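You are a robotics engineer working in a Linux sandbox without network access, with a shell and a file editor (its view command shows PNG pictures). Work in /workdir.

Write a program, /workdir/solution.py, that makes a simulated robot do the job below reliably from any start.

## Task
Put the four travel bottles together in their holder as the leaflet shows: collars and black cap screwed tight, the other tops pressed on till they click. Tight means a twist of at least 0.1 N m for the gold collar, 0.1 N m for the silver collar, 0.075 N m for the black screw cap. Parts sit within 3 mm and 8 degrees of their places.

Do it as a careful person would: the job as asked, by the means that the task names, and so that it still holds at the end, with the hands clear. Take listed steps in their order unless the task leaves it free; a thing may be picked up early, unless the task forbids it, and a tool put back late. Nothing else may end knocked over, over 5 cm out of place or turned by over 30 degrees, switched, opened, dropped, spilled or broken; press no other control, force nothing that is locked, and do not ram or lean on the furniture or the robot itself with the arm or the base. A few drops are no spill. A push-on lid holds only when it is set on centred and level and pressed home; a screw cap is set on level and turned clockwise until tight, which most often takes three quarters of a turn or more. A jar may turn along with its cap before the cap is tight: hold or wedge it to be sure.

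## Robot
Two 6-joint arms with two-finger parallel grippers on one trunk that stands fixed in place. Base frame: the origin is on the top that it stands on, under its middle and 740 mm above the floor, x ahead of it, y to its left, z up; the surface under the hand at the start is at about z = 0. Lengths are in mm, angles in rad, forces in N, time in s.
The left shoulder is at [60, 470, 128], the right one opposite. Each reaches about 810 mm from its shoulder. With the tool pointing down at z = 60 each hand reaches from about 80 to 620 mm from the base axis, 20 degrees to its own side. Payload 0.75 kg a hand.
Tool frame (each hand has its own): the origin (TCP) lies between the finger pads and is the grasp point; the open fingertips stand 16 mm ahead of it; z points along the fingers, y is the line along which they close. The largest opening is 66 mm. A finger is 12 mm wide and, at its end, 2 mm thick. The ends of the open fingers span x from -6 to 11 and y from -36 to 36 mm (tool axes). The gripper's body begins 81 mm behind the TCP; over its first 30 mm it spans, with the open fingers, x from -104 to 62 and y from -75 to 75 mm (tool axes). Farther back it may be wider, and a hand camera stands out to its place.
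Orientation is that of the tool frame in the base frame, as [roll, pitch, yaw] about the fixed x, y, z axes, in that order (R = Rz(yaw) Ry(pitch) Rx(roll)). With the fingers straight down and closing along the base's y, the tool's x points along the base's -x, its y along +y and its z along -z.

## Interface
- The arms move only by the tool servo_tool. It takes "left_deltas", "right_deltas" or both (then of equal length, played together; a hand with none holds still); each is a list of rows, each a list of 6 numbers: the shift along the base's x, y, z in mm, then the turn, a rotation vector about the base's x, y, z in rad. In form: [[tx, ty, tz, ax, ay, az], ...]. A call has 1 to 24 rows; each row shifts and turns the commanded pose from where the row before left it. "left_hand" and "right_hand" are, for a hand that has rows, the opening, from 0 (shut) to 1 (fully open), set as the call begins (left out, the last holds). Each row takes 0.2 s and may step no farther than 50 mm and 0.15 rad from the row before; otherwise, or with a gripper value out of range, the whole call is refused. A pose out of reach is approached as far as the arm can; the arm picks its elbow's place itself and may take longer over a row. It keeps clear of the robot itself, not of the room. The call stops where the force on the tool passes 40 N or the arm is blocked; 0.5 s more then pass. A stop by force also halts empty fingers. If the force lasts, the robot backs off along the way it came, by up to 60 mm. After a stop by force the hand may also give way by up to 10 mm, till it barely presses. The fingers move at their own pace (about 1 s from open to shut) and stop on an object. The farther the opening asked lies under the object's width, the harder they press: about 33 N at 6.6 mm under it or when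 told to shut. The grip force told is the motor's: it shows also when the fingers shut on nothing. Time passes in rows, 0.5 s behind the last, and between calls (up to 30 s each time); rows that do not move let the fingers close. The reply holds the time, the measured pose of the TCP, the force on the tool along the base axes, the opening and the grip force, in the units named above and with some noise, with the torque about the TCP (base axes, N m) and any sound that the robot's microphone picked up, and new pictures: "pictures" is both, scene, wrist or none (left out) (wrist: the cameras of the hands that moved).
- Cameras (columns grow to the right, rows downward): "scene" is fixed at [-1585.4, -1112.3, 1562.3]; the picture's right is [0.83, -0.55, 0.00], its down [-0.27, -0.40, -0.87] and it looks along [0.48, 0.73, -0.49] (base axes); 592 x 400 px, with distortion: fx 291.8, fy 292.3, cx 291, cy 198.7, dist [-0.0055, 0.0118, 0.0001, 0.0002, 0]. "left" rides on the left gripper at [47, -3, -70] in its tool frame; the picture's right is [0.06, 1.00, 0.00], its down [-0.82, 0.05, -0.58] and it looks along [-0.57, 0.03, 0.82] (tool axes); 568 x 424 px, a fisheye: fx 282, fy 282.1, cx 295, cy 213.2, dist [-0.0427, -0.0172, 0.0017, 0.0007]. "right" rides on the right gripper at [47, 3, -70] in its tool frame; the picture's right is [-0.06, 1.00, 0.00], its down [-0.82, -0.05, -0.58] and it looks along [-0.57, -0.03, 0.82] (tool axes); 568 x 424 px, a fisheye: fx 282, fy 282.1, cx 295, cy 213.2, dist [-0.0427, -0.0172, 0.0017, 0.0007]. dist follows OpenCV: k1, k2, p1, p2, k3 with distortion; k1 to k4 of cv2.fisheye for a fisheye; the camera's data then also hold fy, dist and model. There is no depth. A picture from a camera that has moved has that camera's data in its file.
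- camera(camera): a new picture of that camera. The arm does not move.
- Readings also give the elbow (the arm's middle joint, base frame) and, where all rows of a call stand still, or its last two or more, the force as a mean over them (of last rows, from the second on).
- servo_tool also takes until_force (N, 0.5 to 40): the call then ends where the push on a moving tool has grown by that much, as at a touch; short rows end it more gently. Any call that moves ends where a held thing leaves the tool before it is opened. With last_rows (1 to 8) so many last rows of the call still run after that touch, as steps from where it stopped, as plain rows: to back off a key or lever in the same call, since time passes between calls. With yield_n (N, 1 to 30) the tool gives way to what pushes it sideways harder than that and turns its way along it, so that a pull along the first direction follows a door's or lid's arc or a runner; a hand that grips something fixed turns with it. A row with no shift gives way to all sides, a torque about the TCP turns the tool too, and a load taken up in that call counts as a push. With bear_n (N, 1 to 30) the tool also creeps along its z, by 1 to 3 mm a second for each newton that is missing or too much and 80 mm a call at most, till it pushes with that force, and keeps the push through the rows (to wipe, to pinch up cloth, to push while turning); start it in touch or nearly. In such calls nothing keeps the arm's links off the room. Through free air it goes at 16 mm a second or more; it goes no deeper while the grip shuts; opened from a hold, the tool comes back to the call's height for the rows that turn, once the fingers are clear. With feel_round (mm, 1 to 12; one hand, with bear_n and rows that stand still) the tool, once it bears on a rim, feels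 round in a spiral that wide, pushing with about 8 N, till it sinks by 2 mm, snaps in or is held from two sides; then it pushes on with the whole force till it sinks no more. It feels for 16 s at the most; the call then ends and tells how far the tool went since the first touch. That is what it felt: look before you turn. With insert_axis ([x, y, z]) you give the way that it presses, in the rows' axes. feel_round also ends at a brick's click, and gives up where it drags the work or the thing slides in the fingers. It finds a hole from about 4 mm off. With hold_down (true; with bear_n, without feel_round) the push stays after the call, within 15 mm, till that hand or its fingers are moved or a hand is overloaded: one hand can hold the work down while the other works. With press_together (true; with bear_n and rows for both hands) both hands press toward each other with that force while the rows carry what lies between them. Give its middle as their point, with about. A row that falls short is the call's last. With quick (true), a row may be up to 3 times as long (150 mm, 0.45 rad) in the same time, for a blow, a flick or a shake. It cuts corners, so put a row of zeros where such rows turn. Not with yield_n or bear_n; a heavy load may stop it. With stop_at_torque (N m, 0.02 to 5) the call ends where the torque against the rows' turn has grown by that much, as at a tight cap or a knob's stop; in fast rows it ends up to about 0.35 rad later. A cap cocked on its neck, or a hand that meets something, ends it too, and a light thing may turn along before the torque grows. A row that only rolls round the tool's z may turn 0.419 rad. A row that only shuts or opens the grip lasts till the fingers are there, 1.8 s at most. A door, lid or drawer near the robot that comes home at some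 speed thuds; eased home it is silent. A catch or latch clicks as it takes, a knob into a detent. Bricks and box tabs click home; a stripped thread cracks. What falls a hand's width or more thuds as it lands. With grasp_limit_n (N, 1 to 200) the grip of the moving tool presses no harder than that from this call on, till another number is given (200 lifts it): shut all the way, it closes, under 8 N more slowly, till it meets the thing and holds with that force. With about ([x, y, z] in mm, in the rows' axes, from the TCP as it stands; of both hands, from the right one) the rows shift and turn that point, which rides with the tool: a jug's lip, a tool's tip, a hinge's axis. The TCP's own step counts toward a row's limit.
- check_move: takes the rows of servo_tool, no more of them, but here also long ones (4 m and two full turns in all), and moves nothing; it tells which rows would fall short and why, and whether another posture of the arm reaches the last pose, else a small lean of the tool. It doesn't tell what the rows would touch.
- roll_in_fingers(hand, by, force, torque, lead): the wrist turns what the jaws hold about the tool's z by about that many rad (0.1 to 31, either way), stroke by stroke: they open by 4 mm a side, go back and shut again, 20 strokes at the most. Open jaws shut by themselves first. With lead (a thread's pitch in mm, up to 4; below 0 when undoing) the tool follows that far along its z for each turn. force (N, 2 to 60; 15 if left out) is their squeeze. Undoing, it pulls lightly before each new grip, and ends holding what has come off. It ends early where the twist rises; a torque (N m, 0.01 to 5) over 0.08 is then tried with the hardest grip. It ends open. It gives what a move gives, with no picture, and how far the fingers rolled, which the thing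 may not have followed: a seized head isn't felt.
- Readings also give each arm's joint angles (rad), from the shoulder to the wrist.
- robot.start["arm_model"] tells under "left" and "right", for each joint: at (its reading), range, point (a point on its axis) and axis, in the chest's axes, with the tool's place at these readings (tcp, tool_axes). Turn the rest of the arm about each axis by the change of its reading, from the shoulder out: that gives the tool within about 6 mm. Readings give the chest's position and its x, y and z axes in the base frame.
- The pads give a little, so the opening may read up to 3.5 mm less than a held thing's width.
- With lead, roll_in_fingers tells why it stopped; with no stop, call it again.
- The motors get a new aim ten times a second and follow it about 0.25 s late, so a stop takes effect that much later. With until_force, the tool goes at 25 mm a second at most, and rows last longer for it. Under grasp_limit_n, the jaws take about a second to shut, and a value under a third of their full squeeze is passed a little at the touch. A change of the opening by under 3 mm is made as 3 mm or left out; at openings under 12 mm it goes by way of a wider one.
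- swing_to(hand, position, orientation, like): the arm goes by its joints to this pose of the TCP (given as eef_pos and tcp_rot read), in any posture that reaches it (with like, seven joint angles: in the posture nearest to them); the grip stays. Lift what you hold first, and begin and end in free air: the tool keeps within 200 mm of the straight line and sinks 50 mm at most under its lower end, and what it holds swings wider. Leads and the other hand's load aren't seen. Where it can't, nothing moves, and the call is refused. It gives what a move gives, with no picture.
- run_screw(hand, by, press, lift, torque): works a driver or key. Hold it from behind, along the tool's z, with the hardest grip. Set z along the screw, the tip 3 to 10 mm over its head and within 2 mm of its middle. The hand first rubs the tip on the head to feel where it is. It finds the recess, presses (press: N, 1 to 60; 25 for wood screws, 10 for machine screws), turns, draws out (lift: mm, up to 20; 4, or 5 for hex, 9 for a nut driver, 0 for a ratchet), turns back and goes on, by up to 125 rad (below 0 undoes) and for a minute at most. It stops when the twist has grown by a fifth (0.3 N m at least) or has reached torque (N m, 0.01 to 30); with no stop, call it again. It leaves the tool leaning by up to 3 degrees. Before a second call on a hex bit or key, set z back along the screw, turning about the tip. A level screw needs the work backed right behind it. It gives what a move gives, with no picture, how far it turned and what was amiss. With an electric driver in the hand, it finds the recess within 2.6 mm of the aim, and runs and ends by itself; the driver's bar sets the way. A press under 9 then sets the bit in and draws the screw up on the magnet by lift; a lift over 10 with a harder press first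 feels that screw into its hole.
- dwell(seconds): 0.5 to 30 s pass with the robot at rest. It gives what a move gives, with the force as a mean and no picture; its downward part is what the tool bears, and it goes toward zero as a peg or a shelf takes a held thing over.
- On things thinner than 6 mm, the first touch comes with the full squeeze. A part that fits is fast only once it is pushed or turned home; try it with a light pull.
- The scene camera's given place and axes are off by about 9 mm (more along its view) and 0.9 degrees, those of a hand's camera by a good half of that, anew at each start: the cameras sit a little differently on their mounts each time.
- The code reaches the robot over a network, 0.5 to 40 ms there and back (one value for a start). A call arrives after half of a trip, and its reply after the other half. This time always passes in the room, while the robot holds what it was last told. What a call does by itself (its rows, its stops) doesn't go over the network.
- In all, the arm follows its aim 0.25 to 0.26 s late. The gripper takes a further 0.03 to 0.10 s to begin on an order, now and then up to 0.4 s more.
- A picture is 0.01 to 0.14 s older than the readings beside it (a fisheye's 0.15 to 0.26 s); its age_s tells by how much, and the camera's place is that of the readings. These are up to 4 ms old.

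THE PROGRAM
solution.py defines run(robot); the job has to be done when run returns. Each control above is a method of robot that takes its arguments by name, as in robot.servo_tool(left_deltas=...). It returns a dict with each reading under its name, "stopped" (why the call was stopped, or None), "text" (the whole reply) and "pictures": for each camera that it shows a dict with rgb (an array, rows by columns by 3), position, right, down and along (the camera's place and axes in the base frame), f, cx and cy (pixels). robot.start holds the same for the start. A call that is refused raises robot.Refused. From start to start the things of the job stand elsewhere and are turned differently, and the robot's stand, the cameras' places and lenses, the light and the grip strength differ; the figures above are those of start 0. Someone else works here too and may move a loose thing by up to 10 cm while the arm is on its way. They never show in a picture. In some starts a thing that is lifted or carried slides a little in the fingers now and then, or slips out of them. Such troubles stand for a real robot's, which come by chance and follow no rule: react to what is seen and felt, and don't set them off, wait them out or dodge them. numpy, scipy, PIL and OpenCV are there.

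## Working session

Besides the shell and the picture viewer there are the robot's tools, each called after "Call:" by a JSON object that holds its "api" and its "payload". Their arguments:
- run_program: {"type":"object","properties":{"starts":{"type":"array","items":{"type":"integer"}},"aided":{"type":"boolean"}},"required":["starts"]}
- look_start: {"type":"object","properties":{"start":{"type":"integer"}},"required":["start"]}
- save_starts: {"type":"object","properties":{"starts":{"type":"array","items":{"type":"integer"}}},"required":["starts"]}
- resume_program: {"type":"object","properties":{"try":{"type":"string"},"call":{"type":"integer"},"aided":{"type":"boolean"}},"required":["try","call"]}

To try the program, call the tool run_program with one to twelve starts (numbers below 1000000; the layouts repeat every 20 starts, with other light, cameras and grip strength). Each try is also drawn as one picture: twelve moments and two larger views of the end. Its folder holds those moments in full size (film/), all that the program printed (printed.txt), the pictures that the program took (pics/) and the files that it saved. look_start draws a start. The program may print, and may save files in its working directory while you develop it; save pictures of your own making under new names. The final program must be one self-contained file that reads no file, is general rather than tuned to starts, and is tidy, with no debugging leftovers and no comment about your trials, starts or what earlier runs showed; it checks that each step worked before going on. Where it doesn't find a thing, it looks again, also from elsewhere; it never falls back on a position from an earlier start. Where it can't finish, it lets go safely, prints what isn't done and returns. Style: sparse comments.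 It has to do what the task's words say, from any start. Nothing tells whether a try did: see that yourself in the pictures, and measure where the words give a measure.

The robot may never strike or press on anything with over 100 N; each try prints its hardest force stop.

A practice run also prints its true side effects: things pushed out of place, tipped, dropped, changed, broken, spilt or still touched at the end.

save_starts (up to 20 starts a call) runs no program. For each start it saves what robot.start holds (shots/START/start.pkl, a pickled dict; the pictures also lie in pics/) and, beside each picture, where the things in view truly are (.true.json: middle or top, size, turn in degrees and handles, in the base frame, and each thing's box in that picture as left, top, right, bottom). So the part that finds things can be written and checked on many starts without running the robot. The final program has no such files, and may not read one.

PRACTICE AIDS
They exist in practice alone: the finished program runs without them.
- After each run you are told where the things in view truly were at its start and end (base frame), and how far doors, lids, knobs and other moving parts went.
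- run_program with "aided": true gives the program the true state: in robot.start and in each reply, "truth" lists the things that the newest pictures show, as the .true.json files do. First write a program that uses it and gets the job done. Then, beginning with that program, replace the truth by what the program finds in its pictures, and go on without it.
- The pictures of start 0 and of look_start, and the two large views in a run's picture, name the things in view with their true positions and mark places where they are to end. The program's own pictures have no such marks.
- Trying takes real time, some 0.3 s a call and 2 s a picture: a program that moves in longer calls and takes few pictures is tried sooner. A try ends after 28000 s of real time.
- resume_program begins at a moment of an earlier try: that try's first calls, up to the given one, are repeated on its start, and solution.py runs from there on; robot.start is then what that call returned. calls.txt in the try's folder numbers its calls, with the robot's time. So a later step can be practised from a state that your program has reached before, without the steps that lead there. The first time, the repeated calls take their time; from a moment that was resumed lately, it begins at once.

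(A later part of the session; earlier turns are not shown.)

Call:
{"api": "run_program", "payload": {"starts": [256,260,261,263,264,265,267,262,266,268,269], "aided": true}}

```text
start 256: the program ran to its end; ended at 364 s after 197 calls; force stops 0; side effects: none; picture: runs/038_start256/film.png
truly, at the start (base frame, mm): spray bottle middle [268.0, 239.0, 37.0], turned -104.0 degrees; dropper bottle middle [208.0, -10.0, 34.0], turned -152.0 degrees; roller bottle middle [254.0, 63.0, 37.0], turned -173.0 degrees; dabber bottle middle [406.0, 99.0, 27.0], turned -62.0 degrees; spray pump middle [350.0, -353.0, 51.0], turned -90.0 degrees; pipette middle [350.0, -398.0, 49.0], turned -90.0 degrees; gold collar middle [147.0, -103.0, 7.0], turned 171.0 degrees; spray head middle [215.0, -497.0, 7.0], turned 103.0 degrees; blue cap middle [200.0, -271.0, 17.0], turned 180.0 degrees; silver collar middle [233.0, 156.0, 7.0], turned 17.0 degrees; red bulb middle [401.0, -55.0, 9.0], turned -106.0 degrees; roller ball middle [262.0, -370.0, 7.0], turned 94.0 degrees; black screw cap middle [380.0, -2.0, 11.0], turned -62.0 degrees; glass stopper middle [350.0, -488.0, 64.0], turned -90.0 degrees; bottle leaflet middle [605.0, -50.0, 133.0], turned -91.0 degrees
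truly, at the end (base frame, mm): spray bottle middle [290.0, -40.0, 45.0], turned -90.0 degrees; dropper bottle middle [290.0, -105.0, 42.0], turned -179.0 degrees; roller bottle middle [254.0, 63.0, 37.0], turned -173.0 degrees; dabber bottle middle [406.0, 99.0, 27.0], turned -62.0 degrees; pipette middle [350.0, -398.0, 49.0], turned -90.0 degrees; gold collar middle [290.0, -40.0, 80.0], turned -27.0 degrees; blue cap middle [290.0, -40.0, 98.0], turned 144.0 degrees; red bulb middle [401.0, -55.0, 9.0], turned -106.0 degrees; roller ball middle [262.0, -370.0, 7.0], turned 94.0 degrees; black screw cap middle [380.0, -2.0, 11.0], turned -62.0 degrees; glass stopper middle [350.0, -488.0, 64.0], turned -90.0 degrees

start 260: the program ran to its end; ended at 406 s after 221 calls; force stops 0; side effects: none; picture: runs/038_start260/film.png
truly, at the start (base frame, mm): spray bottle middle [425.0, -16.0, 37.0], turned 166.0 degrees; dropper bottle middle [235.0, 13.0, 34.0], turned 124.0 degrees; roller bottle middle [357.0, -87.0, 37.0], turned -92.0 degrees; dabber bottle middle [369.0, 64.0, 27.0], turned -19.0 degrees; spray pump middle [350.0, -303.0, 51.0], turned -90.0 degrees; pipette middle [350.0, -348.0, 49.0], turned -90.0 degrees; gold collar middle [553.0, -352.0, 7.0], turned 139.0 degrees; spray head middle [127.0, -56.0, 7.0], turned -122.0 degrees; blue cap middle [403.0, -427.0, 17.0], turned 68.0 degrees; silver collar middle [383.0, 147.0, 7.0], turned -143.0 degrees; red bulb middle [427.0, -186.0, 9.0], turned -10.0 degrees; roller ball middle [455.0, -284.0, 7.0], turned -92.0 degrees; black screw cap middle [347.0, -191.0, 11.0], turned -135.0 degrees; glass stopper middle [350.0, -438.0, 64.0], turned -90.0 degrees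; bottle leaflet middle [599.0, -80.0, 133.0], turned -90.0 degrees
truly, at the end (base frame, mm): spray bottle middle [291.0, 10.0, 45.0], turned 180.0 degrees; dropper bottle middle [290.0, -56.0, 42.0], turned 90.0 degrees; roller bottle middle [357.0, -87.0, 37.0], turned -92.0 degrees; dabber bottle middle [369.0, 64.0, 27.0], turned -19.0 degrees; gold collar middle [291.0, 10.0, 80.0], turned -140.0 degrees; spray head middle [293.0, 15.0, 109.0], turned -41.0 degrees; blue cap middle [291.0, 10.0, 98.0], turned -45.0 degrees; silver collar middle [383.0, 147.0, 7.0], turned -143.0 degrees; red bulb middle [427.0, -186.0, 9.0], turned -10.0 degrees; roller ball middle [455.0, -284.0, 7.0], turned -92.0 degrees; black screw cap middle [347.0, -191.0, 11.0], turned -135.0 degrees; glass stopper middle [350.0, -438.0, 64.0], turned -90.0 degrees

start 261: the program ran to its end; ended at 440 s after 233 calls; force stops 0; side effects: none; picture: runs/038_start261/film.png
truly, at the start (base frame, mm): spray bottle middle [237.0, 236.0, 37.0], turned 9.0 degrees; dropper bottle middle [324.0, 422.0, 34.0], turned 172.0 degrees; roller bottle middle [450.0, 288.0, 37.0], turned -4.0 degrees; dabber bottle middle [144.0, -2.0, 27.0], turned 150.0 degrees; spray pump middle [350.0, -153.0, 51.0], turned -90.0 degrees; pipette middle [350.0, -198.0, 49.0], turned -90.0 degrees; gold collar middle [129.0, 94.0, 7.0], turned -98.0 degrees; blue cap middle [359.0, 56.0, 17.0], turned -77.0 degrees; silver collar middle [436.0, -53.0, 7.0], turned -11.0 degrees; red bulb middle [295.0, 356.0, 9.0], turned 115.0 degrees; roller ball middle [259.0, -166.0, 7.0], turned 84.0 degrees; black screw cap middle [125.0, -336.0, 11.0], turned -167.0 degrees;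 glass stopper middle [350.0, -288.0, 64.0], turned -90.0 degrees; bottle leaflet middle [603.0, -15.0, 133.0], turned -89.0 degrees; perfume box middle [670.0, -340.0, 63.0], turned -89.0 degrees
truly, at the end (base frame, mm): spray bottle middle [290.0, 160.0, 45.0], turned 1.0 degrees; dropper bottle middle [290.0, 95.0, 42.0], turned 89.0 degrees; roller bottle middle [450.0, 288.0, 37.0], turned -4.0 degrees; dabber bottle middle [144.0, -2.0, 27.0], turned 150.0 degrees; pipette middle [350.0, -198.0, 49.0], turned -90.0 degrees; blue cap middle [290.0, 160.0, 98.0], turned -152.0 degrees; red bulb middle [295.0, 356.0, 9.0], turned 115.0 degrees; roller ball middle [259.0, -166.0, 7.0], turned 84.0 degrees; black screw cap middle [125.0, -336.0, 11.0], turned -167.0 degrees

start 263: the program ran to its end; ended at 445 s after 246 calls; force stops 0; side effects: none; picture: runs/038_start263/film.png
truly, at the start (base frame, mm): spray bottle middle [343.0, 204.0, 37.0], turned 26.0 degrees; dropper bottle middle [235.0, -44.0, 34.0], turned -22.0 degrees; roller bottle middle [508.0, 406.0, 37.0], turned 130.0 degrees; dabber bottle middle [97.0, 148.0, 27.0], turned 44.0 degrees; spray pump middle [350.0, -153.0, 51.0], turned -90.0 degrees; pipette middle [350.0, -198.0, 49.0], turned -90.0 degrees; gold collar middle [448.0, -223.0, 7.0], turned 179.0 degrees; spray head middle [439.0, -22.0, 7.0], turned 18.0 degrees; blue cap middle [240.0, -188.0, 17.0], turned 11.0 degrees; silver collar middle [378.0, 37.0, 7.0], turned 57.0 degrees; red bulb middle [442.0, 397.0, 9.0], turned -149.0 degrees; roller ball middle [414.0, -235.0, 7.0], turned 40.0 degrees; black screw cap middle [382.0, 104.0, 11.0], turned 154.0 degrees; glass stopper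 middle [350.0, -288.0, 64.0], turned -90.0 degrees; bottle leaflet middle [587.0, 50.0, 133.0], turned -95.0 degrees; perfume box middle [670.0, -340.0, 63.0], turned -89.0 degrees
truly, at the end (base frame, mm): spray bottle middle [290.0, 160.0, 45.0], turned 0.0 degrees; dropper bottle middle [290.0, 95.0, 42.0], turned 1.0 degrees; roller bottle middle [508.0, 406.0, 37.0], turned 130.0 degrees; dabber bottle middle [97.0, 148.0, 27.0], turned 44.0 degrees; pipette middle [350.0, -198.0, 49.0], turned -90.0 degrees; blue cap middle [290.0, 160.0, 98.0], turned -76.0 degrees; silver collar middle [378.0, 37.0, 7.0], turned 57.0 degrees; red bulb middle [442.0, 397.0, 9.0], turned -149.0 degrees; black screw cap middle [382.0, 104.0, 11.0], turned 154.0 degrees; glass stopper middle [350.0, -288.0, 64.0], turned -90.0 degrees

start 264: the program ran to its end; ended at 412 s after 222 calls; force stops 0; side effects: none; picture: runs/038_start264/film.png
truly, at the start (base frame, mm): spray bottle middle [427.0, 373.0, 37.0], turned 100.0 degrees; dropper bottle middle [392.0, 34.0, 34.0], turned 173.0 degrees; roller bottle middle [237.0, 369.0, 37.0], turned -156.0 degrees; dabber bottle middle [244.0, 248.0, 27.0], turned 168.0 degrees; spray pump middle [350.0, -153.0, 51.0], turned -90.0 degrees; pipette middle [350.0, -198.0, 49.0], turned -90.0 degrees; gold collar middle [169.0, 28.0, 7.0], turned 47.0 degrees; spray head middle [528.0, -217.0, 7.0], turned 150.0 degrees; blue cap middle [450.0, -90.0, 17.0], turned -35.0 degrees; silver collar middle [340.0, -42.0, 7.0], turned 28.0 degrees; red bulb middle [409.0, 452.0, 9.0], turned -78.0 degrees; roller ball middle [217.0, -39.0, 7.0], turned 52.0 degrees; black screw cap middle [276.0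, -333.0, 11.0], turned -73.0 degrees; glass stopper middle [350.0, -288.0, 64.0], turned -90.0 degrees; bottle leaflet middle [599.0, 70.0, 133.0], turned -90.0 degrees
truly, at the end (base frame, mm): spray bottle middle [290.0, 159.0, 45.0], turned 90.0 degrees; dropper bottle middle [290.0, 95.0, 42.0], turned -180.0 degrees; dabber bottle middle [244.0, 248.0, 27.0], turned 168.0 degrees; pipette middle [350.0, -198.0, 49.0], turned -90.0 degrees; gold collar middle [290.0, 159.0, 80.0], turned -118.0 degrees; blue cap middle [290.0, 159.0, 98.0], turned 41.0 degrees; silver collar middle [340.0, -42.0, 7.0], turned 28.0 degrees; red bulb middle [409.0, 452.0, 9.0], turned -78.0 degrees; roller ball middle [217.0, -39.0, 7.0], turned 52.0 degrees; black screw cap middle [276.0, -333.0, 11.0], turned -73.0 degrees

start 265: the program ran to its end; ended at 959 s after 443 calls; force stops 0; side effects: none; picture: runs/038_start265/film.png
truly, at the start (base frame, mm): spray bottle middle [395.0, 60.0, 37.0], turned -126.0 degrees; dropper bottle middle [187.0, 201.0, 34.0], turned 22.0 degrees; roller bottle middle [149.0, 330.0, 37.0], turned 144.0 degrees; dabber bottle middle [193.0, 26.0, 27.0], turned -110.0 degrees; spray pump middle [350.0, -253.0, 51.0], turned -90.0 degrees; pipette middle [350.0, -298.0, 49.0], turned -90.0 degrees; gold collar middle [170.0, -27.0, 7.0], turned 89.0 degrees; spray head middle [177.0, -143.0, 7.0], turned -149.0 degrees; blue cap middle [369.0, -156.0, 17.0], turned 167.0 degrees; silver collar middle [306.0, 243.0, 7.0], turned -10.0 degrees; red bulb middle [247.0, 181.0, 9.0], turned -49.0 degrees; roller ball middle [247.0, -352.0, 7.0], turned -45.0 degrees; black screw cap middle [496.0, -345.0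, 11.0], turned -32.0 degrees; glass stopper middle [350.0, -388.0, 64.0], turned -90.0 degrees; bottle leaflet middle [573.0, -69.0, 133.0], turned -87.0 degrees
truly, at the end (base frame, mm): spray bottle middle [290.0, 60.0, 45.0], turned -180.0 degrees; dropper bottle middle [290.0, -5.0, 42.0], turned 0.0 degrees; roller bottle middle [149.0, 330.0, 37.0], turned 144.0 degrees; dabber bottle middle [193.0, 26.0, 27.0], turned -110.0 degrees; pipette middle [350.0, -298.0, 49.0], turned -90.0 degrees; spray head middle [252.0, 290.0, 7.0], turned -58.0 degrees; blue cap middle [442.0, -188.0, 17.0], turned 48.0 degrees; silver collar middle [176.0, -73.0, 7.0], turned -83.0 degrees; red bulb middle [247.0, 181.0, 9.0], turned -49.0 degrees; roller ball middle [247.0, -352.0, 7.0], turned -45.0 degrees; black screw cap middle [496.0, -345.0, 11.0], turned -32.0 degrees; glass stopper middle [350.0, -388.0, 64.0], turned -90.0 degrees

start 267: the program ran to its end; ended at 796 s after 316 calls; force stops 0; side effects: none; picture: runs/038_start267/film.png
truly, at the start (base frame, mm): spray bottle middle [295.0, 356.0, 37.0], turned 131.0 degrees; dropper bottle middle [353.0, 4.0, 34.0], turned -24.0 degrees; roller bottle middle [179.0, 307.0, 37.0], turned -55.0 degrees; dabber bottle middle [239.0, -101.0, 27.0], turned 12.0 degrees; spray pump middle [350.0, -253.0, 51.0], turned -90.0 degrees; pipette middle [350.0, -298.0, 49.0], turned -90.0 degrees; gold collar middle [225.0, -354.0, 7.0], turned 102.0 degrees; spray head middle [392.0, -303.0, 7.0], turned -63.0 degrees; blue cap middle [387.0, -195.0, 17.0], turned 100.0 degrees; silver collar middle [178.0, -95.0, 7.0], turned 170.0 degrees; red bulb middle [239.0, 102.0, 9.0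], turned 158.0 degrees; roller ball middle [406.0, -94.0, 7.0], turned -123.0 degrees; black screw cap middle [239.0, -43.0, 11.0], turned 84.0 degrees; glass stopper middle [350.0, -388.0, 64.0], turned -90.0 degrees; bottle leaflet middle [575.0, 5.0, 133.0], turned -83.0 degrees
truly, at the end (base frame, mm): spray bottle middle [289.0, 60.0, 45.0], turned -180.0 degrees; dropper bottle middle [290.0, -5.0, 42.0], turned 1.0 degrees; roller bottle middle [179.0, 307.0, 37.0], turned -55.0 degrees; dabber bottle middle [239.0, -101.0, 27.0], turned 12.0 degrees; spray pump middle [289.0, 60.0, 63.0], turned -55.0 degrees; pipette middle [350.0, -298.0, 49.0], turned -90.0 degrees; gold collar middle [289.0, 60.0, 80.0], turned 156.0 degrees; spray head middle [274.0, 25.0, 33.0], turned 143.0 degrees; blue cap middle [387.0, -195.0, 17.0], turned 100.0 degrees; silver collar middle [178.0, -95.0, 7.0], turned 170.0 degrees; red bulb middle [175.0, 111.0, 9.0], turned -96.0 degrees; roller ball middle [406.0, -94.0, 7.0], turned -123.0 degrees; black screw cap middle [176.0, 7.0, 11.0], turned 90.0 degrees; glass stopper middle [350.0, -388.0, 64.0], turned -90.0 degrees

start 262: the program ran to its end; ended at 484 s after 244 calls; force stops 0; side effects: none; picture: runs/038_start262/film.png
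truly, at the start (base frame, mm): spray bottle middle [124.0, 193.0, 37.0], turned 160.0 degrees; dropper bottle middle [123.0, -6.0, 34.0], turned 22.0 degrees; roller bottle middle [375.0, 295.0, 37.0], turned 6.0 degrees; dabber bottle middle [279.0, 296.0, 27.0], turned 120.0 degrees; spray pump middle [300.0, -203.0, 51.0], turned -90.0 degrees; pipette middle [300.0, -248.0, 49.0], turned -90.0 degrees; gold collar middle [227.0, -419.0, 7.0], turned 127.0 degrees; spray head middle [265.0, -333.0, 7.0], turned -33.0 degrees; blue cap middle [176.0, -305.0, 17.0], turned -57.0 degrees; silver collar middle [373.0, 25.0, 7.0], turned 80.0 degrees; red bulb middle [368.0, 104.0, 9.0], turned -15.0 degrees; roller ball middle [173.0, -77.0, 7.0], turned -85.0 degrees; black screw cap middle [403.0, -162.0, 11.0], turned -134.0 degrees; glass stopper middle [300.0, -338.0, 64.0], turned -90.0 degrees; bottle leaflet middle [540.0, 95.0, 133.0], turned -93.0 degrees; perfume box middle [620.0, -390.0, 63.0], turned -89.0 degrees
truly, at the end (base frame, mm): spray bottle middle [240.0, 109.0, 45.0], turned 180.0 degrees; dropper bottle middle [240.0, 45.0, 42.0], turned 0.0 degrees; roller bottle middle [375.0, 295.0, 37.0], turned 6.0 degrees; dabber bottle middle [279.0, 296.0, 27.0], turned 120.0 degrees; pipette middle [300.0, -248.0, 49.0], turned -90.0 degrees; blue cap middle [240.0, 109.0, 98.0], turned -136.0 degrees; silver collar middle [373.0, 25.0, 7.0], turned 80.0 degrees; red bulb middle [368.0, 104.0, 9.0], turned -15.0 degrees; roller ball middle [173.0, -77.0, 7.0], turned -85.0 degrees; black screw cap middle [403.0, -162.0, 11.0], turned -134.0 degrees; glass stopper middle [300.0, -338.0, 64.0], turned -90.0 degrees; perfume box middle [620.0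, -468.0, 63.0], turned -92.0 degrees; perfume box middle [620.0, -546.0, 55.0], turned -88.0 degrees; perfume box middle [620.0, -390.0, 63.0], turned -89.0 degrees

start 266: the program ran to its end; ended at 378 s after 203 calls; force stops 0; side effects: none; picture: runs/038_start266/film.png
truly, at the start (base frame, mm): spray bottle middle [265.0, 157.0, 37.0], turned -113.0 degrees; dropper bottle middle [86.0, 183.0, 34.0], turned 123.0 degrees; roller bottle middle [304.0, -22.0, 37.0], turned 84.0 degrees; dabber bottle middle [301.0, 44.0, 27.0], turned -1.0 degrees; spray pump middle [300.0, -303.0, 51.0], turned -90.0 degrees; pipette middle [300.0, -348.0, 49.0], turned -90.0 degrees; gold collar middle [344.0, -226.0, 7.0], turned -143.0 degrees; spray head middle [292.0, -94.0, 7.0], turned -52.0 degrees; blue cap middle [167.0, -215.0, 17.0], turned 140.0 degrees; silver collar middle [311.0, 229.0, 7.0], turned 138.0 degrees; red bulb middle [355.0, -67.0, 9.0], turned -129.0 degrees; roller ball middle [174.0, -274.0, 7.0], turned 47.0 degrees; black screw cap middle [157.0, -10.0, 11.0], turned -95.0 degrees; glass stopper middle [300.0, -438.0, 64.0], turned -90.0 degrees; bottle leaflet middle [518.0, 14.0, 133.0], turned -86.0 degrees
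truly, at the end (base frame, mm): spray bottle middle [240.0, 9.0, 45.0], turned -90.0 degrees; dropper bottle middle [240.0, -55.0, 42.0], turned 180.0 degrees; roller bottle middle [304.0, -22.0, 37.0], turned 84.0 degrees; dabber bottle middle [301.0, 44.0, 27.0], turned -1.0 degrees; spray pump middle [240.0, 9.0, 63.0], turned -43.0 degrees; pipette middle [300.0, -348.0, 49.0], turned -90.0 degrees; gold collar middle [240.0, 9.0, 80.0], turned 56.0 degrees; spray head middle [240.0, 9.0, 106.0], turned -145.0 degrees; blue cap middle [240.0, 9.0, 98.0], turned -32.0 degrees; red bulb middle [355.0, -67.0, 9.0], turned -129.0 degrees; roller ball middle [174.0, -274.0, 7.0], turned 47.0 degrees; black screw cap middle [157.0, -10.0, 11.0], turned -95.0 degrees; glass stopper middle [300.0, -438.0, 64.0], turned -90.0 degrees; perfume box middle [620.0, -490.0, 63.0], turned -89.0 degrees; perfume box middle [620.0, -568.0, 63.0], turned -92.0 degrees

start 268: the program ran to its end; ended at 414 s after 217 calls; force stops 0; side effects: none; picture: runs/038_start268/film.png
truly, at the start (base frame, mm): spray bottle middle [199.0, 188.0, 37.0], turned -68.0 degrees; dropper bottle middle [181.0, 358.0, 34.0], turned -105.0 degrees; roller bottle middle [237.0, 64.0, 37.0], turned -87.0 degrees; dabber bottle middle [376.0, 214.0, 27.0], turned 151.0 degrees; spray pump middle [350.0, -253.0, 51.0], turned -90.0 degrees; pipette middle [350.0, -298.0, 49.0], turned -90.0 degrees; gold collar middle [355.0, 44.0, 7.0], turned 55.0 degrees; spray head middle [220.0, -126.0, 7.0], turned -124.0 degrees; blue cap middle [259.0, -253.0, 17.0], turned 12.0 degrees; silver collar middle [421.0, 311.0, 7.0], turned 65.0 degrees; red bulb middle [317.0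, 166.0, 9.0], turned 34.0 degrees; roller ball middle [222.0, -102.0, 7.0], turned 180.0 degrees; black screw cap middle [183.0, -405.0, 11.0], turned 60.0 degrees; glass stopper middle [350.0, -388.0, 64.0], turned -90.0 degrees; bottle leaflet middle [523.0, -36.0, 133.0], turned -91.0 degrees
truly, at the end (base frame, mm): spray bottle middle [291.0, 60.0, 45.0], turned -90.0 degrees; dropper bottle middle [290.0, -5.0, 42.0], turned -90.0 degrees; roller bottle middle [237.0, 64.0, 37.0], turned -87.0 degrees; dabber bottle middle [376.0, 214.0, 27.0], turned 151.0 degrees; pipette middle [350.0, -298.0, 49.0], turned -90.0 degrees; gold collar middle [291.0, 60.0, 80.0], turned 171.0 degrees; blue cap middle [291.0, 60.0, 98.0], turned -45.0 degrees; silver collar middle [421.0, 311.0, 7.0], turned 65.0 degrees; red bulb middle [317.0, 166.0, 9.0], turned 34.0 degrees; roller ball middle [222.0, -102.0, 7.0], turned 180.0 degrees; black screw cap middle [183.0, -405.0, 11.0], turned 60.0 degrees; glass stopper middle [350.0, -388.0, 64.0], turned -90.0 degrees

start 269: the program ran to its end; ended at 422 s after 230 calls; force stops 0; side effects: none; picture: runs/038_start269/film.png
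truly, at the start (base frame, mm): spray bottle middle [264.0, 329.0, 37.0], turned -110.0 degrees; dropper bottle middle [364.0, 298.0, 34.0], turned -175.0 degrees; roller bottle middle [413.0, 318.0, 37.0], turned 10.0 degrees; dabber bottle middle [342.0, 232.0, 27.0], turned -107.0 degrees; spray pump middle [350.0, -153.0, 51.0], turned -90.0 degrees; pipette middle [350.0, -198.0, 49.0], turned -90.0 degrees; gold collar middle [53.0, -141.0, 7.0], turned 51.0 degrees; spray head middle [107.0, -185.0, 7.0], turned 35.0 degrees; blue cap middle [369.0, 51.0, 17.0], turned -127.0 degrees; silver collar middle [419.0, 130.0, 7.0], turned -37.0 degrees; red bulb middle [212.0, 227.0, 9.0], turned 33.0 degrees; roller ball middle [441.0, 23.0, 7.0], turned -140.0 degrees; black screw cap middle [277.0, -231.0, 11.0], turned -104.0 degrees; glass stopper middle [350.0, -288.0, 64.0], turned -90.0 degrees; bottle leaflet middle [580.0, 50.0, 133.0], turned -94.0 degrees; perfume box middle [670.0, -340.0, 63.0], turned -89.0 degrees
truly, at the end (base frame, mm): spray bottle middle [289.0, 160.0, 45.0], turned -90.0 degrees; dropper bottle middle [291.0, 94.0, 42.0], turned 180.0 degrees; roller bottle middle [413.0, 318.0, 37.0], turned 10.0 degrees; dabber bottle middle [342.0, 232.0, 27.0], turned -107.0 degrees; pipette middle [350.0, -198.0, 49.0], turned -90.0 degrees; blue cap middle [289.0, 160.0, 98.0], turned -119.0 degrees; silver collar middle [419.0, 130.0, 7.0], turned -37.0 degrees; red bulb middle [212.0, 227.0, 9.0], turned 33.0 degrees; black screw cap middle [277.0, -231.0, 11.0], turned -104.0 degrees
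```

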